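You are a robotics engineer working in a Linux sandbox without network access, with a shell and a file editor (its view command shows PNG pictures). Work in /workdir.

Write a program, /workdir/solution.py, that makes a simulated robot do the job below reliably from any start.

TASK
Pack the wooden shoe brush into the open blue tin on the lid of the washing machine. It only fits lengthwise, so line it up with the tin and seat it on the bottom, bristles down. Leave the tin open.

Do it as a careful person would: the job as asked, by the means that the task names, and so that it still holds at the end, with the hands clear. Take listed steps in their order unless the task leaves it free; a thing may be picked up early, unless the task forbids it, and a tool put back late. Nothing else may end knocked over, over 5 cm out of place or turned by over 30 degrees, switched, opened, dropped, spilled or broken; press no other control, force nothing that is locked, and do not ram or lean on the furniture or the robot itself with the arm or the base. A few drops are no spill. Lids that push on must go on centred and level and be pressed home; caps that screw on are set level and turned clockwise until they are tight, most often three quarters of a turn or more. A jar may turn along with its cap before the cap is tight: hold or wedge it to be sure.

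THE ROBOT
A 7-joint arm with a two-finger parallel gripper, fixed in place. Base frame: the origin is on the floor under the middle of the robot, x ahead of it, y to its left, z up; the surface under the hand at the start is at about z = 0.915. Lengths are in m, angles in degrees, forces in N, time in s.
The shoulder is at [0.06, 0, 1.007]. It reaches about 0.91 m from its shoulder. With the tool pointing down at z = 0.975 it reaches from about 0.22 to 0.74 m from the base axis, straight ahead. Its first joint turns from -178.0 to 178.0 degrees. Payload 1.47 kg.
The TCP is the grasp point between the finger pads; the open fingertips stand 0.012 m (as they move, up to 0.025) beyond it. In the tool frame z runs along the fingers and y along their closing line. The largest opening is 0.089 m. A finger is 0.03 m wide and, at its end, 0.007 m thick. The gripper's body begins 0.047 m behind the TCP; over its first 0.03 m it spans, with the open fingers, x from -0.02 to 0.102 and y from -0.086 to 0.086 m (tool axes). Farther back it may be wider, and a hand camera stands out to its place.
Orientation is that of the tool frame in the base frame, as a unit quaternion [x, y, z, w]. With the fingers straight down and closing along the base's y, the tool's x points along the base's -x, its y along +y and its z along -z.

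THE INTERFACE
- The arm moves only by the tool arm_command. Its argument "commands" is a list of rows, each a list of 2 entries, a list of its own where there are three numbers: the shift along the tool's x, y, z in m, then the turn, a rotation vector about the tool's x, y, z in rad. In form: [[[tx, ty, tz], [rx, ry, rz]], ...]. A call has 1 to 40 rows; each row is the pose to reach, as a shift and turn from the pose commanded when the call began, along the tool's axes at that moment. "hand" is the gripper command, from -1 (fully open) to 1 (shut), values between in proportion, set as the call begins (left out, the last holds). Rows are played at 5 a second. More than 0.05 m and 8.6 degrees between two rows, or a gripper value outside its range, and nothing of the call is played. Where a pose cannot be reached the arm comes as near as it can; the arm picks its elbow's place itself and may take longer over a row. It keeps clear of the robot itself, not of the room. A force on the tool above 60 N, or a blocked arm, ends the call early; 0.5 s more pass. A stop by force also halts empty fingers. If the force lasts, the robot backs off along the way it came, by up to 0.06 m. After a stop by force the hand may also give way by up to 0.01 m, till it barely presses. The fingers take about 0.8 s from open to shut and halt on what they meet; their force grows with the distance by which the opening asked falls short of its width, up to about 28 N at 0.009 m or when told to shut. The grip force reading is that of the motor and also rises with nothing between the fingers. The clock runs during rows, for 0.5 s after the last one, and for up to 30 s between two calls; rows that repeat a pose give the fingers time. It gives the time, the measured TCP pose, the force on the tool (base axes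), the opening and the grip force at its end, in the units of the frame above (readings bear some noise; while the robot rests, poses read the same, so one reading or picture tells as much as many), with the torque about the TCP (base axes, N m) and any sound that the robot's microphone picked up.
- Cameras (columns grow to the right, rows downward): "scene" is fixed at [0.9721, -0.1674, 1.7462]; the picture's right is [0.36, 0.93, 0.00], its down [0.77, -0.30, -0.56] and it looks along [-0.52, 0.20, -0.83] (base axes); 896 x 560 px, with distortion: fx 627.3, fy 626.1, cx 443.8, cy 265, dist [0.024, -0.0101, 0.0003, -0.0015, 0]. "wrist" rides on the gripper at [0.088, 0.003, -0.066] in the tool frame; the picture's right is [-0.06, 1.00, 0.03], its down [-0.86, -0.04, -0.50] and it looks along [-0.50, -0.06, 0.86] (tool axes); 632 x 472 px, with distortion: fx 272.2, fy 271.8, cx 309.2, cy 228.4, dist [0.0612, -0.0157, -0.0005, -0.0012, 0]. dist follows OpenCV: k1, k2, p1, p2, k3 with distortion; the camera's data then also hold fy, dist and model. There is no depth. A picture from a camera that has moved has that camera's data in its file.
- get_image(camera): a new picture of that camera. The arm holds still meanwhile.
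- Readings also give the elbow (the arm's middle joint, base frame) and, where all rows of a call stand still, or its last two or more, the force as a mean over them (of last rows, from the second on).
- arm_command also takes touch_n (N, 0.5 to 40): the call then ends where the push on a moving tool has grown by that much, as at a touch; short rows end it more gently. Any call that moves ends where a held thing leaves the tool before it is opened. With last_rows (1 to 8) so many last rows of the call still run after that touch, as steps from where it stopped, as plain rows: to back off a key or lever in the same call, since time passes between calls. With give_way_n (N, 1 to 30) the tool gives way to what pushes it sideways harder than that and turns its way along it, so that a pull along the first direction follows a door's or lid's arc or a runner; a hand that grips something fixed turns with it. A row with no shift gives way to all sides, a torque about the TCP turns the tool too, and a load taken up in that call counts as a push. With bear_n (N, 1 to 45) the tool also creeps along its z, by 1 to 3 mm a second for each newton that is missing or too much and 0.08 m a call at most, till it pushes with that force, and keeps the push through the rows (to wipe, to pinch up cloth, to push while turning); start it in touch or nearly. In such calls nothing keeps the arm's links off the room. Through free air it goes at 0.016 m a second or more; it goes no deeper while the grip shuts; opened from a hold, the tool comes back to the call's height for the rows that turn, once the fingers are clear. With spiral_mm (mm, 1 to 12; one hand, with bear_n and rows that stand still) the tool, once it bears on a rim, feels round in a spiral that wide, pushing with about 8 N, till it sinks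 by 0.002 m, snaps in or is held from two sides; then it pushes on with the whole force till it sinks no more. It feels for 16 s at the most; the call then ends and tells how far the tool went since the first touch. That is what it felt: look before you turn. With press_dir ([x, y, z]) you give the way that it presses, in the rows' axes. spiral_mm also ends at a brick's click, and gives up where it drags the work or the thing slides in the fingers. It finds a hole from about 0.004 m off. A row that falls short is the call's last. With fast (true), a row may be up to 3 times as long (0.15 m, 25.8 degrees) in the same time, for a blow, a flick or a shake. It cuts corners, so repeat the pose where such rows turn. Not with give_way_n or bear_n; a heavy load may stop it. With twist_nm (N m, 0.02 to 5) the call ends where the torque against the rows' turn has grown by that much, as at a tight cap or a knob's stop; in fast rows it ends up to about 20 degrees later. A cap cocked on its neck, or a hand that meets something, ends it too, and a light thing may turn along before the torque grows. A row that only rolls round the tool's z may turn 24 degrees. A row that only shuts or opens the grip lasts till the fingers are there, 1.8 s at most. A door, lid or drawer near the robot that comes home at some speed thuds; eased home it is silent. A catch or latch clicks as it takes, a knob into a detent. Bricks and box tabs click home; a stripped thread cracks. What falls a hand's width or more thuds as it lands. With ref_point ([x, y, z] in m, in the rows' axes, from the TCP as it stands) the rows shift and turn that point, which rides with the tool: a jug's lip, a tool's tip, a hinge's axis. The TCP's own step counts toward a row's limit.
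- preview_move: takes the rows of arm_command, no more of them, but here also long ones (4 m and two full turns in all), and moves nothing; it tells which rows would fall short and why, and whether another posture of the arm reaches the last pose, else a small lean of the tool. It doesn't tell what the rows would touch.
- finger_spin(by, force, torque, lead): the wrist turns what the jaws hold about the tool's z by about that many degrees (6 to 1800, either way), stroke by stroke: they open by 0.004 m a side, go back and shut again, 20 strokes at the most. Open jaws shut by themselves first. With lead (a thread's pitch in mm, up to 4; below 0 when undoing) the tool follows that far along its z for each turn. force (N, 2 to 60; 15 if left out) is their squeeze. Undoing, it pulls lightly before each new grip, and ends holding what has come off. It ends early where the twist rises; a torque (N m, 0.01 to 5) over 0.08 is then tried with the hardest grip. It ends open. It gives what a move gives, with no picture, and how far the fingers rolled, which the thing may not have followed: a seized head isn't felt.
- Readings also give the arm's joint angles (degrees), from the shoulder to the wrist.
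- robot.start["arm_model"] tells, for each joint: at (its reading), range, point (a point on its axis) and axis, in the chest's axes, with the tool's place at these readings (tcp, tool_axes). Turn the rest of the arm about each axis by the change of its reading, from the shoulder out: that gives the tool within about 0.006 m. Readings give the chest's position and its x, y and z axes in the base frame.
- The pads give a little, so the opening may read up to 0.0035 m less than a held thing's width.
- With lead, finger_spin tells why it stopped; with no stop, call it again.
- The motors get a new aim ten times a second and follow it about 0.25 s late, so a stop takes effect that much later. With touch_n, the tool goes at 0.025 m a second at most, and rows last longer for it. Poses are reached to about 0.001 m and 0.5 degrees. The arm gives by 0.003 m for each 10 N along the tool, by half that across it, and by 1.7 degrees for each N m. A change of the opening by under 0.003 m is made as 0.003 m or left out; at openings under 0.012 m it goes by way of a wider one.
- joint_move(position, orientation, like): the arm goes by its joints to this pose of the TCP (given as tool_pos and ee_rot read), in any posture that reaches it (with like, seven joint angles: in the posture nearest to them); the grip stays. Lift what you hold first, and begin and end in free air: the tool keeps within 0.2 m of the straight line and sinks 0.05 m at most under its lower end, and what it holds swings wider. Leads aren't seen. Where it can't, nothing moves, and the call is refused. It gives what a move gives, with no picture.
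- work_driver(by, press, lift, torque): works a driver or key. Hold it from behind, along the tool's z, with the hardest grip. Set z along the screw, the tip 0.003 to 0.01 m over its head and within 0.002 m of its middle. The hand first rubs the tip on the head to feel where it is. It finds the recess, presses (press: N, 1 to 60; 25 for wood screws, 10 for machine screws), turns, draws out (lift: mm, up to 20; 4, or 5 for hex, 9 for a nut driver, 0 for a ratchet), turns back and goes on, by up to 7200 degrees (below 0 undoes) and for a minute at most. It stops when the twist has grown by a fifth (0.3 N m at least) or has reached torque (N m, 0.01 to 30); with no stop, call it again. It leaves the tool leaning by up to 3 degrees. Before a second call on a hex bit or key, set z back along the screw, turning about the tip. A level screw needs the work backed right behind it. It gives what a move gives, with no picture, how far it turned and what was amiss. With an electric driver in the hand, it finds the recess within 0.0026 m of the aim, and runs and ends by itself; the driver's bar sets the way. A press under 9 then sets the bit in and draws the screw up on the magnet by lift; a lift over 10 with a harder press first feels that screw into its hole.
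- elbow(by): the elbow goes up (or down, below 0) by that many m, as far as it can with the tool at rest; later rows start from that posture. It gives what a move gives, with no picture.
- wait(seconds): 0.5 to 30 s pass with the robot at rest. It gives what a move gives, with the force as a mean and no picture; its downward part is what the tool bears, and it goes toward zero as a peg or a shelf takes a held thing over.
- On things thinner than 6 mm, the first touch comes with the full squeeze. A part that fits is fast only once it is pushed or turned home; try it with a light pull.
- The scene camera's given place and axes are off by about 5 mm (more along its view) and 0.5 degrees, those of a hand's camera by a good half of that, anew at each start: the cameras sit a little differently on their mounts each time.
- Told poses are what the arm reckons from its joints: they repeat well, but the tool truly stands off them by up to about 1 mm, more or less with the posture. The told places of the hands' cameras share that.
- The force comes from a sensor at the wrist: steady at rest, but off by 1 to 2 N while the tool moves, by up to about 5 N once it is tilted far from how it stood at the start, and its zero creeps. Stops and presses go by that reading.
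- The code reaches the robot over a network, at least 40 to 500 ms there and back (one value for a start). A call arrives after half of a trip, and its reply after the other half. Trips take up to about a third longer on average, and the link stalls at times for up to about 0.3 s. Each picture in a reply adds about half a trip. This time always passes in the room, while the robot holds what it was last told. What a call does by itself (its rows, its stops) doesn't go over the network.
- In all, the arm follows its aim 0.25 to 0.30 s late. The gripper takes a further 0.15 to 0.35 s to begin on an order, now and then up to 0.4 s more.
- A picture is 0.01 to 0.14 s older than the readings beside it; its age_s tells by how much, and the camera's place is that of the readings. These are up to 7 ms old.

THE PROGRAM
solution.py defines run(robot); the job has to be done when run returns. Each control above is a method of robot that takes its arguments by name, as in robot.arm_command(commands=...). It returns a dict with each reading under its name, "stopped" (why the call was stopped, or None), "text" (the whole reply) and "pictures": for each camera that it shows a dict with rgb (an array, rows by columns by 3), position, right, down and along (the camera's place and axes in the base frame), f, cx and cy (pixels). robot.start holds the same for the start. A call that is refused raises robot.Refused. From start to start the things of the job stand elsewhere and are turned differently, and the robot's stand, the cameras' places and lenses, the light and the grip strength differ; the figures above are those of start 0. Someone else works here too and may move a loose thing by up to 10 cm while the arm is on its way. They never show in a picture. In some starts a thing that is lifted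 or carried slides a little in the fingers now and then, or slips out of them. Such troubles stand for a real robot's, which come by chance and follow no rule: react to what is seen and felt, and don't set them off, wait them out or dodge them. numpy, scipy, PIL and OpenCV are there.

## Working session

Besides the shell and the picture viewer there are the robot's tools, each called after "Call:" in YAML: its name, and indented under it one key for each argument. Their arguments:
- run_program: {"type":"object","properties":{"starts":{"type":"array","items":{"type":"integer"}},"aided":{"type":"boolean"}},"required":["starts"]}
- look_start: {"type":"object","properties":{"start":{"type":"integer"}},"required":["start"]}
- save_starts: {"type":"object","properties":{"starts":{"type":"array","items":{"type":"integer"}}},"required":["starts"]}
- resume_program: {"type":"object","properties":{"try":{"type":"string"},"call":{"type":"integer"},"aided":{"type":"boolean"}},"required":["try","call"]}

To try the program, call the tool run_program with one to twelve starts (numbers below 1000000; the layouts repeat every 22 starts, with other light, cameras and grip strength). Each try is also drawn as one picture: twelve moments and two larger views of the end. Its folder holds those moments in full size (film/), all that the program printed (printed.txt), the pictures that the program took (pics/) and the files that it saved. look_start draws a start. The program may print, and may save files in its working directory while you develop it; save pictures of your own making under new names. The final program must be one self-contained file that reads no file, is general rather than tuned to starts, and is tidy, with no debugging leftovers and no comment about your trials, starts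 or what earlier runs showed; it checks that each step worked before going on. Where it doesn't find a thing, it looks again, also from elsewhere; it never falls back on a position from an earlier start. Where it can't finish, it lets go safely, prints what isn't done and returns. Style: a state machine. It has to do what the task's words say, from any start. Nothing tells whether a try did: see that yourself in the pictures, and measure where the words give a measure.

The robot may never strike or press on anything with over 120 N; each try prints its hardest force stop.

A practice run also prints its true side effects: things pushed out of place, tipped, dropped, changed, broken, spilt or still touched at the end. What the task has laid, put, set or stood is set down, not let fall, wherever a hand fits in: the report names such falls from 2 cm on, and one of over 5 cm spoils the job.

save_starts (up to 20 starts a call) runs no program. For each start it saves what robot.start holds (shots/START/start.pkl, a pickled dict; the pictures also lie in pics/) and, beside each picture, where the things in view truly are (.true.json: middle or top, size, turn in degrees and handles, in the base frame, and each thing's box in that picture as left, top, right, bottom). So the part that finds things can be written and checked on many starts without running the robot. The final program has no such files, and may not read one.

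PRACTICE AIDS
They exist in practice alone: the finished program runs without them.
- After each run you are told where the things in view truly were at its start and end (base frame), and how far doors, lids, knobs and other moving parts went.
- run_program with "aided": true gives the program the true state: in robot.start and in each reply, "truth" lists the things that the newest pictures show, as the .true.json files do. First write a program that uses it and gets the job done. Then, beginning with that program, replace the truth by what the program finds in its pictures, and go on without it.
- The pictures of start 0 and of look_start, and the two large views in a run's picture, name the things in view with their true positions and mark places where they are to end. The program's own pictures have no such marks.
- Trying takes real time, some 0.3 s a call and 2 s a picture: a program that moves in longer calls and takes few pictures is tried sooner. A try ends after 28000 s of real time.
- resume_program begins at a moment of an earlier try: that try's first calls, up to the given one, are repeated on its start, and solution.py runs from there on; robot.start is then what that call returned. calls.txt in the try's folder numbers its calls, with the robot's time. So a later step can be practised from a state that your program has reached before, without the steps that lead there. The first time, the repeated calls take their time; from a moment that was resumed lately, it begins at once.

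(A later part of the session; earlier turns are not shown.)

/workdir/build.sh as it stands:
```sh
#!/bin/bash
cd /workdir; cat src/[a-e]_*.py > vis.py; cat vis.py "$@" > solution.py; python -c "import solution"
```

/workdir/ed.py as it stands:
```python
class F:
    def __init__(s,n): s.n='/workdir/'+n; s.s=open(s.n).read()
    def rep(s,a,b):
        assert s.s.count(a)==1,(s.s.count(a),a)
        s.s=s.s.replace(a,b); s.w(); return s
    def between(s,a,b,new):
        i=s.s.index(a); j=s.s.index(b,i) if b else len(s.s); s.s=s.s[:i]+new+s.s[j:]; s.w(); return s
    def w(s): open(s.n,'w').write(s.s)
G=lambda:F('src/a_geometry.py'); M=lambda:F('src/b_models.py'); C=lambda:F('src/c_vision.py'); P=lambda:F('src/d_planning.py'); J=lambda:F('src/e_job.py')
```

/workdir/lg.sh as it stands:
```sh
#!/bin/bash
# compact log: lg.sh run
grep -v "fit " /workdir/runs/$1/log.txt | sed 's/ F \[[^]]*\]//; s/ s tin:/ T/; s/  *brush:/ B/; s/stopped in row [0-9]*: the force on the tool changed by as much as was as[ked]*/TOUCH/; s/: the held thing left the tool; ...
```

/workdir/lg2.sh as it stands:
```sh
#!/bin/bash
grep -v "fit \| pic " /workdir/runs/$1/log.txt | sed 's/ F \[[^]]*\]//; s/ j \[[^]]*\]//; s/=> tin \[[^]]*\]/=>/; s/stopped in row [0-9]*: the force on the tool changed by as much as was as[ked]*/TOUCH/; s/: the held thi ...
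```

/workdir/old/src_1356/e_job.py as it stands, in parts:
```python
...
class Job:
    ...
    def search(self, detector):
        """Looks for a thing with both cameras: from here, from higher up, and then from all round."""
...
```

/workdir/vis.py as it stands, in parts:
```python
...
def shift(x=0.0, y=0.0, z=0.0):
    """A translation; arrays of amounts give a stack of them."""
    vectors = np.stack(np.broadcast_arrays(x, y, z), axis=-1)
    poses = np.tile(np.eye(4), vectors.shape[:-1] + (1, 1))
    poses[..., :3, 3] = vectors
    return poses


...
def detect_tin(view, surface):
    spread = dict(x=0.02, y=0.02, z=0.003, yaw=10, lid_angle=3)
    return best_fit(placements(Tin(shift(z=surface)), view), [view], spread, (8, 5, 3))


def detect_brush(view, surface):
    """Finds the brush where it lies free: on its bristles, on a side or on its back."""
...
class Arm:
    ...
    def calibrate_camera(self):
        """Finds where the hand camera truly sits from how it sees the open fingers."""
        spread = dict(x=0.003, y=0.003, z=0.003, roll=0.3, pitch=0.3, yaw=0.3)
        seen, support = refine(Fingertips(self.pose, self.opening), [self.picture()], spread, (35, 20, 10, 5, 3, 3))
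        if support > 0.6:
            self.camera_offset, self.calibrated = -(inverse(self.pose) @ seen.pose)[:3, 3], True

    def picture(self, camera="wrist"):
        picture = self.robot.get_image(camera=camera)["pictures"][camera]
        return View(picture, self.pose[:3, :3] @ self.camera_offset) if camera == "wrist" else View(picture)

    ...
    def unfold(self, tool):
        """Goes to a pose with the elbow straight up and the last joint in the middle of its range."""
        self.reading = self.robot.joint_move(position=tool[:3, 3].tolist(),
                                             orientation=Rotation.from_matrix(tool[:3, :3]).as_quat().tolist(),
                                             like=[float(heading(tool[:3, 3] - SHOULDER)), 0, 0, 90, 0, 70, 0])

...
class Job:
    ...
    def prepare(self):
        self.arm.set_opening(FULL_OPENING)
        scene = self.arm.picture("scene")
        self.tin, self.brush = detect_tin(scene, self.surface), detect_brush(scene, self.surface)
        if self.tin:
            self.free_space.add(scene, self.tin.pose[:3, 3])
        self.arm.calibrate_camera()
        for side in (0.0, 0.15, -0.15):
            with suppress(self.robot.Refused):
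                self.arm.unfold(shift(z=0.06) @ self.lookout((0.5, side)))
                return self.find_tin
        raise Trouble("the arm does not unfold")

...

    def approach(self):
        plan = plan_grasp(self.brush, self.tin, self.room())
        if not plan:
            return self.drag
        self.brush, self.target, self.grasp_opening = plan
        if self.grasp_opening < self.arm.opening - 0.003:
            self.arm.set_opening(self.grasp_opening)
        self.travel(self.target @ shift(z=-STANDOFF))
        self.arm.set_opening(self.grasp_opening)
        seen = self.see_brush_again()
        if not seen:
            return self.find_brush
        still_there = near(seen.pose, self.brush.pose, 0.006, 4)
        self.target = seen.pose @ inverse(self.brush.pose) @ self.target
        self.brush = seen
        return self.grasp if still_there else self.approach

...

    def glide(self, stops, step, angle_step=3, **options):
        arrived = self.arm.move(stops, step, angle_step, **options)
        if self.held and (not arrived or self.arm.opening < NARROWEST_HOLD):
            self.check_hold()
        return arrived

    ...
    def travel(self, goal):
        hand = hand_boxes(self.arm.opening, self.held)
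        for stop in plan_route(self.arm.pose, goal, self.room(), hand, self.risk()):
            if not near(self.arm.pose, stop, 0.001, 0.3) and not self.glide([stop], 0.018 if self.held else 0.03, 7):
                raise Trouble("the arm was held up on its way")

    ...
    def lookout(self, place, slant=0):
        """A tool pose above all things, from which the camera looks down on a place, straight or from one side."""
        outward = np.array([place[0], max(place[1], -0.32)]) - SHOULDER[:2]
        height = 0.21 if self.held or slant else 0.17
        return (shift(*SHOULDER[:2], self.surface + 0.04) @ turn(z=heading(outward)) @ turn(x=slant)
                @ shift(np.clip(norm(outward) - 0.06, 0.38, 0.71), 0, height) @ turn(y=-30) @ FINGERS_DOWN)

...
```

Call:
run_program:
  starts: [138,139,140,141,142,143,144,145,146,147,148,149]

```text
start 138: the program ran to its end; ended at 89 s after 51 calls; force stops 0; side effects: none; picture: runs/024_start138/film.png
truly, at the start (base frame, m): shoe brush middle [0.723, 0.155, 0.954], turned -152.0 degrees; laces tin top [0.528, 0.054, 0.936], turned 92.0 degrees; laces tin lid middle [0.466, 0.052, 1.041], turned to 110.0 degrees (shut 0.0, open 110.0); laces tin middle [0.528, 0.054, 0.964], turned 92.0 degrees; washer lid middle [0.65, -0.043, 0.929], turned to -0.0 degrees (shut 0.0, open 100.0); open polish tin middle [0.742, -0.017, 0.941], turned 1.0 degrees
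truly, at the end (base frame, m): shoe brush middle [0.525, 0.054, 0.958], turned -89.0 degrees; laces tin top [0.528, 0.054, 0.936], turned 92.0 degrees; laces tin lid middle [0.466, 0.052, 1.041], turned to 110.0 degrees (shut 0.0, open 110.0); laces tin middle [0.528, 0.054, 0.964], turned 92.0 degrees; washer lid middle [0.65, -0.043, 0.929], turned to -0.0 degrees (shut 0.0, open 100.0); open polish tin middle [0.742, -0.017, 0.941], turned 1.0 degrees
truly, parts that move: laces tin lid turns from 0 (shut) to 110 (open) degrees: 110 at the start, 110 to 110 on the way, 110 at the end; washer lid turns from 0 (shut) to 100 (open) degrees: -0 at the start, -0 to -0 on the way, -0 at the end; washer load size knob turns from 0 (shut) to 120 (open) degrees: 60 at the start, 60 to 60 on the way, 60 at the end; washer cycle dial turns from 0 (shut) to 275 (open) degrees: 0 at the start, 0 to 0 on the way, 0 at the end; washer start button slides from 0 (shut) to 4 (open) mm: -0 at the start, -0 to -0 on the way, -0 at the end
Done: the brush lies in the open tin, bristles down.
T B A G L C !Slipped R T B A G L C align insert release verify t=89

start 139: the program ran to its end; ended at 86 s after 49 calls; force stops 0; side effects: none; picture: runs/024_start139/film.png
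truly, at the start (base frame, m): shoe brush middle [0.681, 0.145, 0.951], turned -131.0 degrees; laces tin top [0.506, -0.144, 0.933], turned 124.0 degrees; laces tin lid middle [0.455, -0.179, 1.038], turned to 110.0 degrees (shut 0.0, open 110.0); laces tin middle [0.506, -0.144, 0.961], turned 124.0 degrees; washer lid middle [0.702, -0.016, 0.926], turned to -0.0 degrees (shut 0.0, open 100.0)
truly, at the end (base frame, m): shoe brush middle [0.503, -0.147, 0.955], turned 124.0 degrees; laces tin top [0.506, -0.144, 0.933], turned 124.0 degrees; laces tin lid middle [0.455, -0.179, 1.038], turned to 110.0 degrees (shut 0.0, open 110.0); laces tin middle [0.506, -0.144, 0.961], turned 124.0 degrees; washer lid middle [0.702, -0.016, 0.926], turned to -0.0 degrees (shut 0.0, open 100.0); lint bin lid middle [0.239, -0.44, 1.197], turned to -0.0 degrees (shut 0.0, open 88.0); open polish tin middle [0.802, -0.2, 0.938], turned 2.0 degrees
truly, parts that move: laces tin lid turns from 0 (shut) to 110 (open) degrees: 110 at the start, 110 to 110 on the way, 110 at the end; washer lid turns from 0 (shut) to 100 (open) degrees: -0 at the start, -0 to -0 on the way, -0 at the end; lint bin lid turns from 0 (shut) to 88 (open) degrees: -0 at the start, -0 to -0 on the way, -0 at the end
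Done: the brush lies in the open tin, bristles down.
T B A G L !Slipped R T B A G L C align insert release verify t=86

start 140: the program ran to its end; ended at 90 s after 54 calls; force stops 0; side effects: none; picture: runs/024_start140/film.png
truly, at the start (base frame, m): shoe brush middle [0.804, -0.022, 0.957], turned -180.0 degrees; laces tin top [0.516, 0.036, 0.939], turned -38.0 degrees; laces tin lid middle [0.554, 0.084, 1.043], turned to 110.0 degrees (shut 0.0, open 110.0); laces tin middle [0.516, 0.036, 0.967], turned -38.0 degrees
truly, at the end (base frame, m): shoe brush middle [0.517, 0.038, 0.961], turned 142.0 degrees; laces tin top [0.516, 0.035, 0.939], turned -38.0 degrees; laces tin lid middle [0.554, 0.084, 1.043], turned to 110.0 degrees (shut 0.0, open 110.0); laces tin middle [0.516, 0.035, 0.967], turned -38.0 degrees; washer lid middle [0.703, -0.093, 0.931], turned to -0.0 degrees (shut 0.0, open 100.0); open polish tin middle [0.795, -0.116, 0.944], turned -1.0 degrees
truly, parts that move: laces tin lid turns from 0 (shut) to 110 (open) degrees: 110 at the start, 110 to 110 on the way, 110 at the end; washer lid turns from 0 (shut) to 100 (open) degrees: -0 at the start, -0 to -0 on the way, -0 at the end; washer load size knob turns from 0 (shut) to 120 (open) degrees: 60 at the start, 60 to 60 on the way, 60 at the end; washer cycle dial turns from 0 (shut) to 275 (open) degrees: 0 at the start, 0 to 0 on the way, 0 at the end; washer temperature knob turns from 0 (shut) to 120 (open) degrees: 0 at the start, 0 to 0 on the way, 0 at the end; washer start button slides from 0 (shut) to 4 (open) mm: -0 at the start, -0 to -0 on the way, -0 at the end
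Done: the brush lies in the open tin, bristles down.
T B A G L C !Slipped R T B A B A G L C align insert release verify t=90

start 141: the program ran to its end; ended at 58 s after 33 calls; force stops 0; side effects: none; picture: runs/024_start141/film.png
truly, at the start (base frame, m): shoe brush middle [0.515, -0.053, 0.951], turned 117.0 degrees; laces tin top [0.572, -0.228, 0.933], turned -44.0 degrees; laces tin lid middle [0.615, -0.183, 1.038], turned to 110.0 degrees (shut 0.0, open 110.0)
truly, at the end (base frame, m): shoe brush middle [0.575, -0.225, 0.955], turned 137.0 degrees; laces tin top [0.572, -0.228, 0.933], turned -44.0 degrees; laces tin lid middle [0.615, -0.183, 1.038], turned to 110.0 degrees (shut 0.0, open 110.0); laces tin middle [0.572, -0.228, 0.961], turned -44.0 degrees; open polish tin middle [0.703, -0.235, 0.938], turned -2.0 degrees; washer lid middle [0.708, -0.136, 0.925], turned to -0.0 degrees (shut 0.0, open 100.0); lint bin lid middle [0.212, -0.521, 1.197], turned to -0.0 degrees (shut 0.0, open 88.0)
truly, parts that move: laces tin lid turns from 0 (shut) to 110 (open) degrees: 110 at the start, 110 to 110 on the way, 110 at the end; washer lid turns from 0 (shut) to 100 (open) degrees: -0 at the start, -0 to -0 on the way, -0 at the end; lint bin lid turns from 0 (shut) to 88 (open) degrees: -0 at the start, -0 to -0 on the way, -0 at the end
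Done: the brush lies in the open tin, bristles down.
T B A G L C align insert release verify t=58

start 142: the program ran to its end; ended at 85 s after 56 calls; force stops 0; side effects: none; picture: runs/024_start142/film.png
truly, at the start (base frame, m): shoe brush middle [0.619, -0.037, 0.946], turned 133.0 degrees; laces tin top [0.617, -0.235, 0.928], turned 106.0 degrees; laces tin lid middle [0.557, -0.253, 1.033], turned to 110.0 degrees (shut 0.0, open 110.0); laces tin middle [0.617, -0.235, 0.956], turned 106.0 degrees
truly, at the end (base frame, m): shoe brush middle [0.613, -0.236, 0.95], turned 106.0 degrees; laces tin top [0.617, -0.235, 0.928], turned 106.0 degrees; laces tin lid middle [0.557, -0.253, 1.033], turned to 110.0 degrees (shut 0.0, open 110.0); laces tin middle [0.617, -0.235, 0.956], turned 106.0 degrees; washer lid middle [0.694, -0.055, 0.92], turned to -0.0 degrees (shut 0.0, open 100.0); open polish tin middle [0.825, -0.148, 0.933], turned 3.0 degrees
truly, parts that move: laces tin lid turns from 0 (shut) to 110 (open) degrees: 110 at the start, 110 to 110 on the way, 110 at the end; washer lid turns from 0 (shut) to 100 (open) degrees: -0 at the start, -0 to -0 on the way, -0 at the end
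Done: the brush lies in the open tin, bristles down.
T B A G L !Slipped R T B A B B A G L C align insert release verify t=85

start 143: the program ran to its end; ended at 519 s after 254 calls; force stops 0; side effects: none; picture: runs/024_start143/film.png
truly, at the start (base frame, m): shoe brush middle [0.741, 0.078, 0.944], turned -141.0 degrees; laces tin top [0.485, -0.21, 0.926], turned -2.0 degrees; laces tin lid middle [0.487, -0.148, 1.031], turned to 110.0 degrees (shut 0.0, open 110.0); laces tin middle [0.485, -0.21, 0.954], turned -2.0 degrees; lint bin lid middle [0.163, -0.522, 1.19], turned to -0.0 degrees (shut 0.0, open 88.0); open polish tin middle [0.62, -0.218, 0.931], turned 0.0 degrees; washer lid middle [0.644, -0.118, 0.919], turned to -0.0 degrees (shut 0.0, open 100.0)
truly, at the end (base frame, m): shoe brush middle [0.486, -0.205, 0.948], turned 178.0 degrees; laces tin top [0.486, -0.21, 0.926], turned -2.0 degrees; laces tin lid middle [0.488, -0.148, 1.031], turned to 110.0 degrees (shut 0.0, open 110.0); laces tin middle [0.486, -0.21, 0.954], turned -2.0 degrees; open polish tin middle [0.62, -0.218, 0.931], turned 0.0 degrees; washer lid middle [0.644, -0.118, 0.919], turned to -0.0 degrees (shut 0.0, open 100.0); lint bin lid middle [0.163, -0.522, 1.19], turned to -0.0 degrees (shut 0.0, open 88.0)
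truly, parts that move: laces tin lid turns from 0 (shut) to 110 (open) degrees: 110 at the start, 110 to 110 on the way, 110 at the end; lint bin lid turns from 0 (shut) to 88 (open) degrees: -0 at the start, -0 to -0 on the way, -0 at the end; washer lid turns from 0 (shut) to 100 (open) degrees: -0 at the start, -0 to -0 on the way, -0 at the end; washer temperature knob turns from 0 (shut) to 120 (open) degrees: 0 at the start, 0 to 0 on the way, 0 at the end; washer load size knob turns from 0 (shut) to 120 (open) degrees: 60 at the start, 60 to 60 on the way, 60 at the end; washer cycle dial turns from 0 (shut) to 275 (open) degrees: 0 at the start, 0 to 0 on the way, 0 at the end; washer start button slides from 0 (shut) to 4 (open) mm: -0 at the start, -0 to -0 on the way, -0 at the end
Done: the brush lies in the open tin, bristles down.
T B A G L C !Slipped R T B A G L !Slipped R T B A G L C park !Slipped R T B A G L !Slipped R T B A G L C park B A G L C park !Slipped R T B A G L C park B A G L !Slipped R T B A G L C park !Slipped R T B A A G L !Slipped R T B A G L C park B A G L C !Slipped R T B A G L C align insert release verify t=518

start 144: the program ran to its end; ended at 60 s after 33 calls; force stops 0; side effects: none; picture: runs/024_start144/film.png
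truly, at the start (base frame, m): shoe brush middle [0.698, 0.164, 0.945], turned -151.0 degrees; laces tin top [0.579, -0.084, 0.927], turned -45.0 degrees; laces tin lid middle [0.623, -0.04, 1.032], turned to 110.0 degrees (shut 0.0, open 110.0); lint bin lid middle [0.275, -0.457, 1.192], turned to -0.0 degrees (shut 0.0, open 88.0); laces tin middle [0.579, -0.084, 0.955], turned -45.0 degrees; washer lid middle [0.702, 0.003, 0.92], turned to -0.0 degrees (shut 0.0, open 100.0)
truly, at the end (base frame, m): shoe brush middle [0.581, -0.083, 0.949], turned 135.0 degrees; laces tin top [0.578, -0.085, 0.927], turned -45.0 degrees; laces tin lid middle [0.622, -0.041, 1.032], turned to 110.0 degrees (shut 0.0, open 110.0); laces tin middle [0.578, -0.085, 0.955], turned -45.0 degrees; washer lid middle [0.702, 0.003, 0.92], turned to -0.0 degrees (shut 0.0, open 100.0); open polish tin middle [0.816, -0.161, 0.933], turned 7.0 degrees
truly, parts that move: laces tin lid turns from 0 (shut) to 110 (open) degrees: 110 at the start, 110 to 110 on the way, 110 at the end; lint bin lid turns from 0 (shut) to 88 (open) degrees: -0 at the start, -0 to -0 on the way, -0 at the end; washer lid turns from 0 (shut) to 100 (open) degrees: -0 at the start, -0 to -0 on the way, -0 at the end; washer load size knob turns from 0 (shut) to 120 (open) degrees: 60 at the start, 60 to 60 on the way, 60 at the end; washer cycle dial turns from 0 (shut) to 275 (open) degrees: 0 at the start, 0 to 0 on the way, 0 at the end; washer start button slides from 0 (shut) to 4 (open) mm: -0 at the start, -0 to -0 on the way, -0 at the end
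Done: the brush lies in the open tin, bristles down.
T B A G L C align insert release verify t=60

start 145: the program ran to its end; ended at 82 s after 51 calls; force stops 0; side effects: none; picture: runs/024_start145/film.png
truly, at the start (base frame, m): shoe brush middle [0.896, -0.113, 0.94], turned -12.0 degrees; laces tin top [0.523, -0.284, 0.922], turned -57.0 degrees; laces tin lid middle [0.575, -0.25, 1.027], turned to 110.0 degrees (shut 0.0, open 110.0)
truly, at the end (base frame, m): shoe brush middle [0.525, -0.282, 0.944], turned -57.0 degrees; laces tin top [0.523, -0.284, 0.922], turned -57.0 degrees; laces tin lid middle [0.575, -0.25, 1.027], turned to 110.0 degrees (shut 0.0, open 110.0); laces tin middle [0.523, -0.284, 0.95], turned -57.0 degrees; open polish tin middle [0.735, -0.2, 0.927], turned -3.0 degrees; washer lid middle [0.696, -0.098, 0.915], turned to -0.0 degrees (shut 0.0, open 100.0); lint bin lid middle [0.194, -0.476, 1.187], turned to -0.0 degrees (shut 0.0, open 88.0)
truly, parts that move: laces tin lid turns from 0 (shut) to 110 (open) degrees: 110 at the start, 110 to 110 on the way, 110 at the end; washer lid turns from 0 (shut) to 100 (open) degrees: -0 at the start, -0 to -0 on the way, -0 at the end; lint bin lid turns from 0 (shut) to 88 (open) degrees: -0 at the start, -0 to -0 on the way, -0 at the end; washer cycle dial turns from 0 (shut) to 275 (open) degrees: 0 at the start, 0 to 0 on the way, 0 at the end; washer load size knob turns from 0 (shut) to 120 (open) degrees: 60 at the start, 60 to 60 on the way, 60 at the end; washer start button slides from 0 (shut) to 4 (open) mm: -0 at the start, -0 to -0 on the way, -0 at the end; washer temperature knob turns from 0 (shut) to 120 (open) degrees: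 0 at the start, 0 to 0 on the way, 0 at the end
Done: the brush lies in the open tin, bristles down.
T B A G L C park B A G L C align insert release verify t=82

start 146: the program ran to its end; ended at 105 s after 59 calls; force stops 0; side effects: none; picture: runs/024_start146/film.png
truly, at the start (base frame, m): shoe brush middle [0.822, 0.012, 0.944], turned -74.0 degrees; laces tin top [0.672, -0.008, 0.926], turned 175.0 degrees; laces tin lid middle [0.666, -0.07, 1.03], turned to 110.0 degrees (shut 0.0, open 110.0); laces tin middle [0.672, -0.008, 0.954], turned 175.0 degrees; washer lid middle [0.72, -0.135, 0.918], turned to -0.0 degrees (shut 0.0, open 100.0)
truly, at the end (base frame, m): shoe brush middle [0.672, -0.011, 0.948], turned -5.0 degrees; laces tin top [0.672, -0.007, 0.926], turned 175.0 degrees; laces tin lid middle [0.666, -0.069, 1.03], turned to 110.0 degrees (shut 0.0, open 110.0); laces tin middle [0.672, -0.007, 0.954], turned 175.0 degrees; washer lid middle [0.72, -0.135, 0.918], turned to -0.0 degrees (shut 0.0, open 100.0); open polish tin middle [0.816, -0.112, 0.931], turned -6.0 degrees; washer load size knob middle [1.045, -0.039, 1.021], turned to 60.0 degrees (shut 0.0, open 120.0)
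truly, parts that move: laces tin lid turns from 0 (shut) to 110 (open) degrees: 110 at the start, 110 to 110 on the way, 110 at the end; washer lid turns from 0 (shut) to 100 (open) degrees: -0 at the start, -0 to -0 on the way, -0 at the end; washer load size knob turns from 0 (shut) to 120 (open) degrees: 60 at the start, 60 to 60 on the way, 60 at the end; washer temperature knob turns from 0 (shut) to 120 (open) degrees: 0 at the start, 0 to 0 on the way, 0 at the end; washer cycle dial turns from 0 (shut) to 275 (open) degrees: 0 at the start, 0 to 0 on the way, 0 at the end; washer start button slides from 0 (shut) to 4 (open) mm: -0 at the start, -0 to -0 on the way, -0 at the end
Done: the brush lies in the open tin, bristles down.
T B A G L C park B A G L C align insert release verify t=104

start 147: the program ran to its end; ended at 154 s after 89 calls; force stops 0; side effects: none; picture: runs/024_start147/film.png
truly, at the start (base frame, m): shoe brush middle [0.87, -0.123, 0.95], turned 41.0 degrees; laces tin lid middle [0.46, 0.084, 1.037], turned to 110.0 degrees (shut 0.0, open 110.0); laces tin middle [0.515, 0.113, 0.96], turned 118.0 degrees; washer lid middle [0.701, -0.086, 0.925], turned to -0.0 degrees (shut 0.0, open 100.0)
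truly, at the end (base frame, m): shoe brush middle [0.509, 0.111, 0.954], turned -61.0 degrees; laces tin top [0.515, 0.113, 0.932], turned 118.0 degrees; laces tin lid middle [0.46, 0.084, 1.037], turned to 110.0 degrees (shut 0.0, open 110.0); laces tin middle [0.515, 0.113, 0.96], turned 118.0 degrees; washer lid middle [0.701, -0.086, 0.925], turned to -0.0 degrees (shut 0.0, open 100.0)
truly, parts that move: laces tin lid turns from 0 (shut) to 110 (open) degrees: 110 at the start, 110 to 110 on the way, 110 at the end; washer lid turns from 0 (shut) to 100 (open) degrees: -0 at the start, -0 to -0 on the way, -0 at the end; washer cycle dial turns from 0 (shut) to 275 (open) degrees: 0 at the start, 0 to 0 on the way, 0 at the end; washer start button slides from 0 (shut) to 4 (open) mm: -0 at the start, -0 to -0 on the way, -0 at the end
Done: the brush lies in the open tin, bristles down.
T B A G L C park !Slipped R T B A G L !Slipped R T B A G L C !Slipped R T B A G L C align insert release verify t=154

start 148: the program ran to its end; ended at 58 s after 32 calls; force stops 0; side effects: none; picture: runs/024_start148/film.png
truly, at the start (base frame, m): shoe brush middle [0.732, 0.06, 0.951], turned 76.0 degrees; laces tin top [0.589, -0.194, 0.933], turned 174.0 degrees
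truly, at the end (base frame, m): shoe brush middle [0.587, -0.197, 0.955], turned -6.0 degrees; laces tin top [0.589, -0.193, 0.933], turned 174.0 degrees; laces tin lid middle [0.582, -0.254, 1.038], turned to 110.0 degrees (shut 0.0, open 110.0); laces tin middle [0.589, -0.193, 0.961], turned 174.0 degrees; washer lid middle [0.646, -0.119, 0.926], turned to -0.0 degrees (shut 0.0, open 100.0); open polish tin middle [0.825, -0.219, 0.938], turned 0.0 degrees; dryer sheet middle [0.465, -0.491, 1.421], its own corners [[0.404, -0.55, 1.421], [0.534, -0.541, 1.421], [0.526, -0.431, 1.421], [0.397, -0.44, 1.421]], 100% lying open; washer cycle dial middle [0.952, -0.139, 1.011], turned to 0.0 degrees (shut 0.0, open 275.0)
truly, parts that move: laces tin lid turns from 0 (shut) to 110 (open) degrees: 110 at the start, 110 to 110 on the way, 110 at the end; washer lid turns from 0 (shut) to 100 (open) degrees: -0 at the start, -0 to -0 on the way, -0 at the end; washer start button slides from 0 (shut) to 4 (open) mm: -0 at the start, -0 to -0 on the way, -0 at the end; washer cycle dial turns from 0 (shut) to 275 (open) degrees: 0 at the start, 0 to 0 on the way, 0 at the end; washer load size knob turns from 0 (shut) to 120 (open) degrees: 60 at the start, 60 to 60 on the way, 60 at the end; washer temperature knob turns from 0 (shut) to 120 (open) degrees: 0 at the start, 0 to 0 on the way, 0 at the end; dryer timer dial turns from 0 (shut) to 280 (open) degrees: -0 at the start, -0 to -0 on the way, -0 at the end
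Done: the brush lies in the open tin, bristles down.
T B A G L C align insert release verify t=58

start 149: the program ran to its end; ended at 53 s after 32 calls; force stops 0; side effects: none; picture: runs/024_start149/film.png
truly, at the start (base frame, m): shoe brush middle [0.837, 0.054, 0.955], turned -52.0 degrees; laces tin top [0.517, 0.075, 0.937], turned 179.0 degrees; laces tin lid middle [0.516, 0.013, 1.042], turned to 110.0 degrees (shut 0.0, open 110.0); laces tin middle [0.517, 0.075, 0.965], turned 179.0 degrees; washer lid middle [0.683, -0.111, 0.93], turned to -0.0 degrees (shut 0.0, open 100.0)
truly, at the end (base frame, m): shoe brush middle [0.516, 0.072, 0.959], turned 0.0 degrees; laces tin top [0.516, 0.077, 0.937], turned 178.0 degrees; laces tin lid middle [0.514, 0.015, 1.042], turned to 110.0 degrees (shut 0.0, open 110.0); laces tin middle [0.516, 0.077, 0.965], turned 178.0 degrees; washer lid middle [0.683, -0.111, 0.93], turned to -0.0 degrees (shut 0.0, open 100.0); open polish tin middle [0.779, -0.076, 0.942], turned -4.0 degrees
truly, parts that move: laces tin lid turns from 0 (shut) to 110 (open) degrees: 110 at the start, 110 to 110 on the way, 110 at the end; washer lid turns from 0 (shut) to 100 (open) degrees: -0 at the start, -0 to -0 on the way, -0 at the end; washer load size knob turns from 0 (shut) to 120 (open) degrees: 60 at the start, 60 to 60 on the way, 60 at the end; washer temperature knob turns from 0 (shut) to 120 (open) degrees: 0 at the start, 0 to 0 on the way, 0 at the end; washer cycle dial turns from 0 (shut) to 275 (open) degrees: 0 at the start, 0 to 0 on the way, 0 at the end; washer start button slides from 0 (shut) to 4 (open) mm: -0 at the start, -0 to -0 on the way, -0 at the end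; dryer timer dial turns from 0 (shut) to 280 (open) degrees: -0 at the start, -0 to -0 on the way, -0 at the end
Done: the brush lies in the open tin, bristles down.
T B A G L C align insert release verify t=53
```

```bash
cd /workdir && ./lg2.sh 024_start143 | grep -n "SLIP\|hand: 1.0\|=>  brush\|^park\|EXC" | cut -c1-130 | awk '!(/=>  brush/ && p) {print} {p=/=>  brush/}' | head -90
```

```text
3:=>  brush [0.7389 0.0708 0.9250 y-140.7 t0.0] 0 
15:16 t29 2r {hand: 1.0} [0.7400 0.0758 0.9737 y39.0 t10.1] w 0.0419  
21:19 t35 15r  [0.7009 -0.0519 1.0087 y28.1 t10.0] w 0.0016 stopped in row 8 SLIP  
22:20 t37 2r {hand: 1.0} [0.7009 -0.0518 1.0088 y28.2 t10.0] w 0.0  
23:EXC Slipped()
24:=>  brush [0.7015 -0.0506 0.9597 y28.5 t0.5] 0 
39:35 t66 2r {hand: 1.0} [0.7212 -0.0205 0.9735 y16.9 t5.0] w 0.0419  
43:38 t70 2r {hand: 1.0} [0.7211 -0.0207 1.0080 y16.9 t5.0] w 0.0 stopped in row 1 SLIP  
44:EXC Slipped()
45:=>  brush [0.7217 -0.0205 0.9594 y17.0 t0.0] 0 
60:53 t102 2r {hand: 1.0} [0.7353 -0.0547 0.9739 y19.5 t5.8] w 0.0403  
66:park
67:56 t107 8r  [0.6964 -0.0398 1.0012 y18.4 t54.2] w 0.0 stopped in row 8 SLIP  
68:57 t108 2r {hand: 1.0} [0.6961 -0.0396 1.0014 y18.5 t54.1] w 0.0  
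69:EXC Slipped()
70:=>  brush [0.7066 -0.0771 0.9730 y15.0 t53.9] 90 
85:72 t143 2r {hand: 1.0} [0.7361 -0.1350 0.9727 y40.3 t10.0] w 0.034  
88:73 t145 5r  [0.7363 -0.1344 1.0062 y40.3 t10.0] w 0.0 stopped in row 5 SLIP  
89:74 t147 2r {hand: 1.0} [0.7363 -0.1344 1.0063 y40.3 t10.0] w 0.0  
90:EXC Slipped()
91:=>  brush [0.7376 -0.1315 0.9571 y-139.7 t0.1] 180 
105:88 t179 2r {hand: 1.0} [0.7380 -0.1350 0.9726 y39.1 t9.9] w 0.034  
111:park
115:95 t193 2r {hand: 1.0} [0.6956 -0.1249 0.9682 y-10.8 t58.8] w 0.034  
119:=>  brush [0.7000 -0.1000 0.9244 y0.0 t0.0] -90 
128:107 t219 2r {hand: 1.0} [0.6985 -0.1172 0.9727 y-8.1 t0.3] w 0.04  
134:park
135:110 t225 9r  [0.6949 -0.0686 1.0015 y-13.8 t50.8] w 0.0 stopped in row 8 SLIP  
136:111 t226 2r {hand: 1.0} [0.6949 -0.0688 1.0015 y-13.9 t50.8] w 0.0  
137:EXC Slipped()
138:=>  brush [0.7043 -0.0327 0.9719 y165.5 t50.7] 90 
154:127 t260 2r {hand: 1.0} [0.7214 0.0184 0.9714 y-12.6 t5.1] w 0.034  
160:park
163:133 t273 2r {hand: 1.0} [0.6975 0.0059 0.9682 y7.2 t58.5] w 0.034  
167:=>  brush [0.7000 -0.0200 0.9241 y180.0 t0.0] -90 
176:145 t299 2r {hand: 1.0} [0.6997 0.0018 0.9741 y8.0 t2.3] w 0.0403  
179:146 t301 5r  [0.6995 0.0016 1.0092 y8.0 t2.3] w 0.0292 stopped in row 5 SLIP  
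180:147 t303 2r {hand: 1.0} [0.6995 0.0016 1.0091 y8.0 t2.3] w 0.0  
181:EXC Slipped()
182:=>  brush [0.6992 -0.0003 0.9607 y8.0 t2.6] 90 
197:162 t336 2r {hand: 1.0} [0.7075 0.0018 0.9739 y5.2 t1.7] w 0.04  
203:park
205:167 t345 25r {touch_n: 3} [0.6943 0.0023 0.9820 y15.0 t57.2] w 0.0275 stopped in row 11 SLIP 
206:168 t346 2r {hand: 1.0} [0.6943 0.0025 0.9820 y15.0 t57.2] w 0.0  
207:EXC Slipped()
208:=>  brush [0.7038 -0.0364 0.9554 y14.8 t57.8] 90 
226:186 t382 2r {hand: 1.0} [0.7099 -0.0561 0.9725 y24.6 t15.2] w 0.0409  
229:187 t384 5r  [0.7094 -0.0565 1.0068 y24.6 t15.2] w 0.0292 stopped in row 5 SLIP  
230:188 t385 2r {hand: 1.0} [0.7094 -0.0564 1.0070 y24.6 t15.2] w 0.0  
231:EXC Slipped()
232:=>  brush [0.7135 -0.0674 0.9612 y24.5 t15.0] 90 
247:203 t418 2r {hand: 1.0} [0.7285 -0.0656 0.9740 y18.9 t6.0] w 0.0403  
253:park
256:209 t430 2r {hand: 1.0} [0.6921 -0.0584 0.9664 y19.5 t58.3] w 0.0403  
260:=>  brush [0.7000 -0.0800 0.9246 y15.0 t0.0] 0 
269:221 t455 2r {hand: 1.0} [0.6953 -0.0708 0.9729 y21.1 t0.1] w 0.0419  
275:224 t461 8r  [0.6443 -0.1533 1.0476 y21.1 t0.3] w 0.0085 stopped in row 7 SLIP  
276:225 t462 2r {hand: 1.0} [0.6443 -0.1534 1.0473 y21.1 t0.3] w 0.0  
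277:EXC Slipped()
278:=>  brush [0.6447 -0.1527 0.9996 y21.1 t0.1] 0 
292:239 t488 2r {hand: 1.0} [0.6580 -0.1209 0.9732 y-8.4 t0.2] w 0.0419  
306:247 t506 2r {hand: 1.0} [0.4869 -0.2118 0.9804 y-1.3 t11.5] w 0.0419  
311:=>  brush [0.4877 -0.2025 0.9351 y178.3 t11.4] 0 
```

View /workdir/runs/024_start143/film.png

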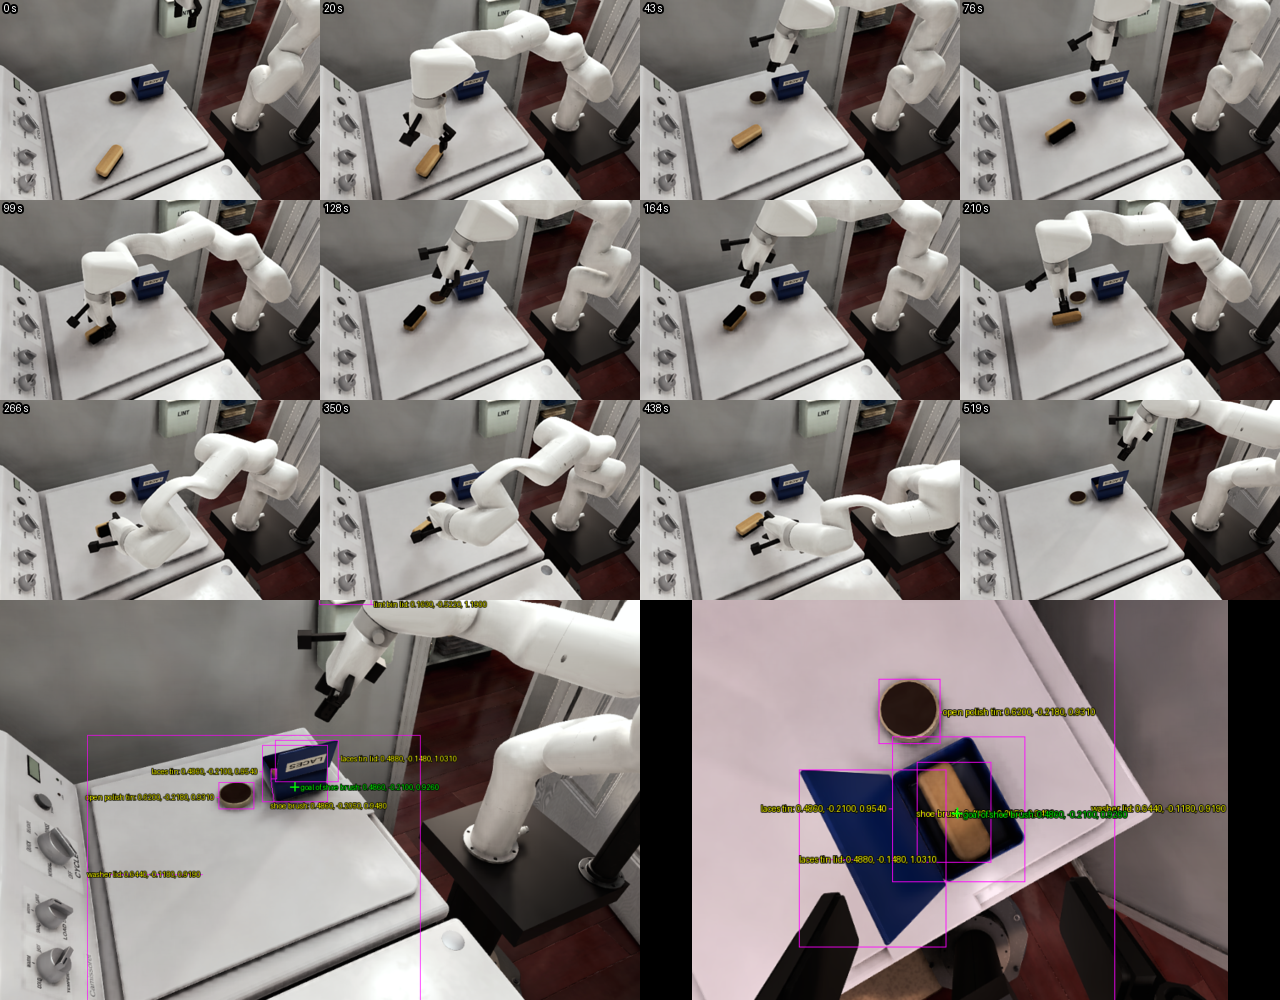

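```bash
cd /workdir && ./lg.sh 024_start143 j | grep " j \[" | awk 'NR%5==0' | sed 's/{[^}]*}//; s/w 0[0-9.]*//' | cut -c1-110; grep -n "straighten" -r *.py src/*.py | head -3; ls; tail -5 runs/024_start143/calls.txt | cut -c1-200
```

```text
9 t17 11r  [0.6789 0.0643 1.1340 y5.8 t30.0]  j [2 6 4 94 -1 50 1]  
17 t31 5r  [0.7399 0.0757 1.0082 y39.0 t10.1]  j [0 39 8 58 0 75 -33]  
23 t45 5r  [0.4354 -0.2482 1.1338 y-33.4 t29.8]  j [-22 -28 -10 127 -7 51 5]  
31 t58 2r  [0.7154 -0.0226 1.0336 y16.9 t5.4]  j [-5 35 4 58 -1 82 -18]  
39 t73 10r  [0.7209 -0.0202 1.0544 y16.9 t5.0]  j [-4 40 4 47 -2 88 -18]  
46 t88 9r  [0.6616 -0.0196 1.1345 y-2.2 t29.7]  j [-6 2 4 99 0 50 0]  
54 t104 5r  [0.7357 -0.0545 1.0091 y19.4 t5.8]  j [-7 40 4 54 -3 80 -22]  
60 t118 9r  [0.4366 -0.2476 1.1345 y-33.3 t30.1]  j [13 -36 -35 126 -31 57 23]  
68 t135 2r  [0.7284 -0.1404 1.0318 y41.3 t10.1]  j [-3 48 -30 42 31 90 -63]  
75 t150 11r  [0.7216 -0.1312 1.0547 y40.3 t10.0]  j [-3 45 -28 42 28 91 -61]  
83 t169 8r  [0.7265 -0.1413 1.0312 y39.1 t9.9]  j [-6 45 -20 45 23 87 -60]  
91 t184 4r  [0.7348 -0.1399 1.0266 y20.5 t25.6]  j [-15 50 -16 38 38 92 -47]  
97 t198 10r  [0.6872 -0.1543 0.9681 y-10.8 t58.8]  j [-29 49 -7 60 60 97 -34]  
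103 t212 2r  [0.6990 -0.1185 1.0333 y-8.3 t0.3]  j [-5 42 -12 47 8 92 -5]  
111 t226 2r  [0.6949 -0.0688 1.0015 y-13.9 t50.8]  j [-23 37 1 72 50 85 -20]  
116 t239 2r  [0.4366 -0.2475 1.1347 y-33.2 t30.0]  j [-36 -28 2 127 2 50 -1]  
125 t257 16r  [0.7215 0.0180 0.9705 y-12.7 t5.0]  j [-8 37 16 67 -12 72 20]  
133 t273 2r  [0.6975 0.0059 0.9682 y7.2 t58.5]  j [17 39 3 76 -59 85 32]  
138 t285 2r  [0.6396 -0.0193 1.1343 y-2.0 t30.2]  j [-4 -3 2 104 0 48 0]  
146 t301 5r  [0.6995 0.0016 1.0092 y8.0 t2.3]  j [-1 35 3 61 -4 83 -6] stopped in row 5 SLIP  
151 t314 2r  [0.4363 -0.2481 1.1338 y-33.1 t29.8]  j [-15 -28 -14 127 -11 51 8]  
160 t332 15r  [0.7075 0.0018 0.9738 y5.2 t1.7]  j [2 38 -2 63 0 80 -5]  
168 t346 2r  [0.6943 0.0025 0.9820 y15.0 t57.2]  j [30 34 -17 84 -51 73 22]  
174 t360 5r  [0.4299 -0.1218 1.1344 y-18.3 t30.2]  j [22 -47 -26 134 -31 62 25]  
182 t373 2r  [0.7035 -0.0445 1.0299 y24.5 t13.1]  j [28 37 -45 66 15 78 -36]  
189 t388 10r  [0.7091 -0.0566 1.0536 y24.6 t15.2]  j [25 38 -43 61 13 81 -36]  
196 t403 8r  [0.6508 -0.0587 1.1348 y-5.6 t30.3]  j [75 1 -82 101 2 49 -2]  
204 t420 5r  [0.7285 -0.0655 1.0081 y19.0 t6.0]  j [20 47 -51 56 35 84 -39]  
211 t435 10r  [0.6811 -0.0313 0.9666 y19.5 t58.3]  j [71 64 -81 102 8 43 -12]  
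217 t447 2r  [0.6962 -0.0708 1.0334 y20.6 t0.1]  j [18 46 -51 52 34 95 -41]  
225 t462 2r  [0.6443 -0.1534 1.0473 y21.1 t0.3]  j [19 38 -57 65 31 92 -52]  
232 t475 6r  [0.5869 -0.1373 1.1353 y-14.7 t30.1]  j [83 31 -115 109 42 59 -27]  
240 t490 5r  [0.6584 -0.1205 1.0082 y-8.4 t0.2]  j [27 42 -64 71 38 88 -23]  
247 t506 2r  [0.4869 -0.2118 0.9804 y-1.3 t11.5]  j [36 19 -76 106 27 79 -46]  
base.py
build.sh
dev.py
e2a.py
ed.py
exp1.py
exp2.py
exp3.py
few.py
hook.py
ins.py
lg.sh
lg2.sh
m.png
m2.png
old
pics
runs
shots
slips.py
solution.py
src
start0
t1.py
t10.py
t11.py
t12.py
t2.py
t3.py
t4.py
t5.py
t6.py
t7.py
t8.py
t9.py
tr.py
vis.py
250 513.2 s arm_command
251 513.7 s get_image
252 516.2 s arm_command
253 518.4 s arm_command
254 518.9 s get_image
```

```bash
cd /workdir && grep -rn -A8 "def straighten" old runs/*/*.py 2>/dev/null | head -14; cat > exp4.py <<'EOF'

def run(robot):
    a=Arm(robot); P=lambda n:print(n,[round(x) for x in a.reading['joint angles']],a.reading['elbow'],a.reading['tool_pos'],a.reading['time'],a.reading['stopped'])
    P('start')
    for by in (0.1,0.3,0.3):
        try:
            a.reading=robot.elbow(by=by); P('elbow'); print(a.reading['text'][:150].split('time')[0])
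        except robot.Refused as e: print('refused',e)
    a.reading=robot.elbow(by=-0.15); P('down')
    a.unfold(shift(z=.05)@a.pose); P('unfold')
EOF
./build.sh exp4.py
```

```text
old/src_1356/e_job.py:42:    def straighten_elbow(self):
old/src_1356/e_job.py-43-        """Brings the elbow back up where it has drifted to one side."""
old/src_1356/e_job.py-44-        if abs(self.reading["joint angles"][2]) > 15:
old/src_1356/e_job.py-45-            with suppress(self.robot.Refused):
old/src_1356/e_job.py-46-                self.reading = self.robot.elbow(by=0.1)
old/src_1356/e_job.py-47-
old/src_1356/e_job.py-48-    def move(self, stops, step, angle_step, **options):
old/src_1356/e_job.py-49-        """Moves through the stops, by so much in each row. Tells whether it got to the last one."""
old/src_1356/e_job.py-50-        tools = line([self.pose, *stops], step, angle_step)
--
runs/007_start1/solution.py:707:    def straighten_elbow(self):
runs/007_start1/solution.py-708-        """Brings the elbow back up where it has drifted to one side."""
runs/007_start1/solution.py-709-        if abs(self.reading["joint angles"][2]) > 15:
runs/007_start1/solution.py-710-            with suppress(self.robot.Refused):
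```

Call:
resume_program:
  try: "024_start143"
  call: 232

```text
start 143: the program ran to its end; ended at 486 s after 5 calls; force stops 0; side effects: none; picture: runs/025_start143/film.png
truly, at the start (base frame, m): shoe brush middle [0.741, 0.078, 0.944], turned -141.0 degrees; laces tin top [0.485, -0.21, 0.926], turned -2.0 degrees; laces tin lid middle [0.487, -0.148, 1.031], turned to 110.0 degrees (shut 0.0, open 110.0); laces tin middle [0.485, -0.21, 0.954], turned -2.0 degrees; lint bin lid middle [0.163, -0.522, 1.19], turned to -0.0 degrees (shut 0.0, open 88.0); open polish tin middle [0.62, -0.218, 0.931], turned 0.0 degrees; washer lid middle [0.644, -0.118, 0.919], turned to -0.0 degrees (shut 0.0, open 100.0)
truly, at the end (base frame, m): shoe brush middle [0.658, -0.12, 0.944], turned 172.0 degrees; laces tin top [0.485, -0.21, 0.926], turned -2.0 degrees; laces tin lid middle [0.487, -0.148, 1.031], turned to 110.0 degrees (shut 0.0, open 110.0); open polish tin middle [0.62, -0.218, 0.931], turned 0.0 degrees; laces tin middle [0.485, -0.21, 0.954], turned -2.0 degrees; washer lid middle [0.644, -0.118, 0.919], turned to -0.0 degrees (shut 0.0, open 100.0); washer cycle dial middle [0.95, -0.139, 1.003], turned to 0.0 degrees (shut 0.0, open 275.0); washer start button middle [0.962, -0.254, 1.014], slid to -0.0 (shut 0.0, open 0.004); washer load size knob middle [0.957, 0.011, 1.021], turned to 60.0 degrees (shut 0.0, open 120.0)
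truly, parts that move: laces tin lid turns from 0 (shut) to 110 (open) degrees: 110 at the start, 110 to 110 on the way, 110 at the end; lint bin lid turns from 0 (shut) to 88 (open) degrees: -0 at the start, -0 to -0 on the way, -0 at the end; washer lid turns from 0 (shut) to 100 (open) degrees: -0 at the start, -0 to -0 on the way, -0 at the end; washer temperature knob turns from 0 (shut) to 120 (open) degrees: 0 at the start, 0 to 0 on the way, 0 at the end; washer load size knob turns from 0 (shut) to 120 (open) degrees: 60 at the start, 60 to 60 on the way, 60 at the end; washer cycle dial turns from 0 (shut) to 275 (open) degrees: 0 at the start, 0 to 0 on the way, 0 at the end; dryer timer dial turns from 0 (shut) to 280 (open) degrees: -0 at the start, -0 to -0 on the way, -0 at the end; washer start button slides from 0 (shut) to 4 (open) mm: -0 at the start, -0 to -0 on the way, -0 at the end
start [83, 31, -115, 109, 42, 59, -27] [0.123, 0.1249, 1.27] [0.5868, -0.1372, 1.1352] 475.0 None
elbow [107, 16, -129, 111, 20, 50, -13] [0.0839, 0.059, 1.2979] [0.5863, -0.1383, 1.1348] 476.6 None

elbow [126, 12, -144, 111, 11, 49, -8] [0.074, 0.0328, 1.3021] [0.5867, -0.1373, 1.1345] 478.3 None

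elbow [126, 12, -144, 111, 11, 49, -8] [0.074, 0.0328, 1.3021] [0.5866, -0.1373, 1.1349] 479.5 None

down [58, 65, -122, 105, 76, 89, -43] [0.232, 0.192, 1.1569] [0.5875, -0.1373, 1.1348] 481.9 None
unfold [-13, -8, -1, 102, 0, 56, 0] [0.0681, -0.0029, 1.3049] [0.5877, -0.1374, 1.1849] 485.5 None
```

```bash
cd /workdir && python - <<'EOF'
import glob,re
for r in sorted(glob.glob('runs/02[0234]_*/log.txt')):
    last=None; out=[]; mx=0; n=0
    for l in open(r):
        m=re.search(r' j \[([^\]]*)\]',l)
        if m:
            last=[int(x) for x in m.group(1).split(',')]; n+=1
            if n>1: mx=max(mx,abs(last[2]))
        if l.startswith('STATE approach'): out.append(last[2])
    print(r[14:17],out,mx,end=' | ')
EOF
```

```text
102 [0, -13] 16 | 103 [-6, -6, 6] 12 | 104 [2] 14 | 105 [0, 1] 12 | 106 [0, -34] 42 | 107 [-10, -8, -21] 28 | 108 [0, -10, -21] 24 | 109 [3] 18 | 110 [0, 0, -7] 16 | 111 [3, 12] 15 | 112 [0] 9 | 113 [6, 5, 8, -7, 20, 8, -2, 38] 38 | 114 [5] 10 | 115 [7] 20 | 116 [6] 17 | 117 [6] 13 | 118 [-3] 7 | 119 [-3, 0] 16 | 120 [-3] 16 | 121 [4] 13 | 122 [8, 8] 9 | 123 [-4, -31] 53 | 124 [0, 0, -10] 13 | 125 [-7, 17] 20 | 126 [1] 14 | 127 [0, -15] 20 | 128 [1, -27] 34 | 129 [-1, -5] 11 | 130 [0] 11 | 131 [3] 17 | 132 [-1, 0] 19 | 133 [4, 12, 20] 23 | 134 [1] 8 | 135 [5, -18] 21 | 136 [6, 5, -2] 10 | 137 [7] 20 | 138 [6, 13] 28 | 139 [7, 6] 14 | 140 [-3, -8, -8] 10 | 141 [-3] 16 | 142 [-3, -2, 3] 16 | 143 [4, 2, 4, -37, -34, -12, 16, 2, -2, -43, -34, -82, -98, -115] 146 | 144 [8] 8 | 145 [-4, -31] 54 | 146 [0, -29] 32 | 147 [-6, 21, 22, 15] 26 | 148 [3] 12 | 149 [0] 12 | 
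```

```bash
cd /workdir && cat > /tmp/e.py <<'EOF'
from ed import *
J().rep('''                self.arm.unfold(shift(z=0.06) @ self.lookout((0.5, side)))
''','''                self.arm.unfold(self.home(side))
''').rep('''    def approach(self):
        plan =''','''    def approach(self):
        self.untwist()
        plan =''').rep('''    def glide(self, stops''','''    def home(self, side=0.0):
        return shift(z=0.06) @ self.lookout((0.5, side))

    def untwist(self):
        """Over many moves the elbow drifts sideways, while the plans count on it standing up."""
        if abs(self.arm.reading["joint angles"][2]) > 35:
            self.travel(self.home())
            with suppress(self.robot.Refused):
                self.arm.unfold(self.home())

    def glide(self, stops''')
EOF
PYTHONPATH=.:$PYTHONPATH python /tmp/e.py && cat > exp5.py <<'EOF'

def setup(j):
    def prepare():
        j.arm.calibrate_camera(); j.trail=[]
        scene=j.arm.picture("scene"); j.tin,j.brush=detect_tin(scene,j.surface),detect_brush(scene,j.surface); return j.find_tin
    j.prepare=prepare
EOF
./build.sh hook.py exp5.py
```

```text
(no output)
```

Call:
resume_program:
  try: "024_start143"
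  call: 232

```text
start 143: the program ran to its end; ended at 749 s after 139 calls; force stops 0; side effects: none; picture: runs/026_start143/film.png
truly, at the start (base frame, m): shoe brush middle [0.741, 0.078, 0.944], turned -141.0 degrees; laces tin top [0.485, -0.21, 0.926], turned -2.0 degrees; laces tin lid middle [0.487, -0.148, 1.031], turned to 110.0 degrees (shut 0.0, open 110.0); laces tin middle [0.485, -0.21, 0.954], turned -2.0 degrees; lint bin lid middle [0.163, -0.522, 1.19], turned to -0.0 degrees (shut 0.0, open 88.0); open polish tin middle [0.62, -0.218, 0.931], turned 0.0 degrees; washer lid middle [0.644, -0.118, 0.919], turned to -0.0 degrees (shut 0.0, open 100.0)
truly, at the end (base frame, m): shoe brush middle [0.485, -0.206, 0.948], turned 178.0 degrees; laces tin top [0.486, -0.21, 0.926], turned -2.0 degrees; laces tin lid middle [0.487, -0.148, 1.031], turned to 110.0 degrees (shut 0.0, open 110.0); laces tin middle [0.486, -0.21, 0.954], turned -2.0 degrees; open polish tin middle [0.617, -0.226, 0.931], turned 0.0 degrees; washer lid middle [0.644, -0.118, 0.919], turned to -0.0 degrees (shut 0.0, open 100.0); lint bin lid middle [0.163, -0.522, 1.19], turned to -0.0 degrees (shut 0.0, open 88.0)
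truly, parts that move: laces tin lid turns from 0 (shut) to 110 (open) degrees: 110 at the start, 110 to 110 on the way, 110 at the end; lint bin lid turns from 0 (shut) to 88 (open) degrees: -0 at the start, -0 to -0 on the way, -0 at the end; washer lid turns from 0 (shut) to 100 (open) degrees: -0 at the start, -0 to -0 on the way, -0 at the end; washer cycle dial turns from 0 (shut) to 275 (open) degrees: 0 at the start, 0 to 0 on the way, 0 at the end; washer start button slides from 0 (shut) to 4 (open) mm: -0 at the start, -0 to -0 on the way, -0 at the end; washer load size knob turns from 0 (shut) to 120 (open) degrees: 60 at the start, 60 to 60 on the way, 60 at the end; washer temperature knob turns from 0 (shut) to 120 (open) degrees: 0 at the start, 0 to 0 on the way, 0 at the end
Done: the brush lies in the open tin, bristles down.
T B A G L C !Slipped R T B B A G L !Slipped R T B A A A A B A G L C park !Slipped R T B A G L C park B A G L C !Slipped R T B A G L C align insert release verify t=749
```

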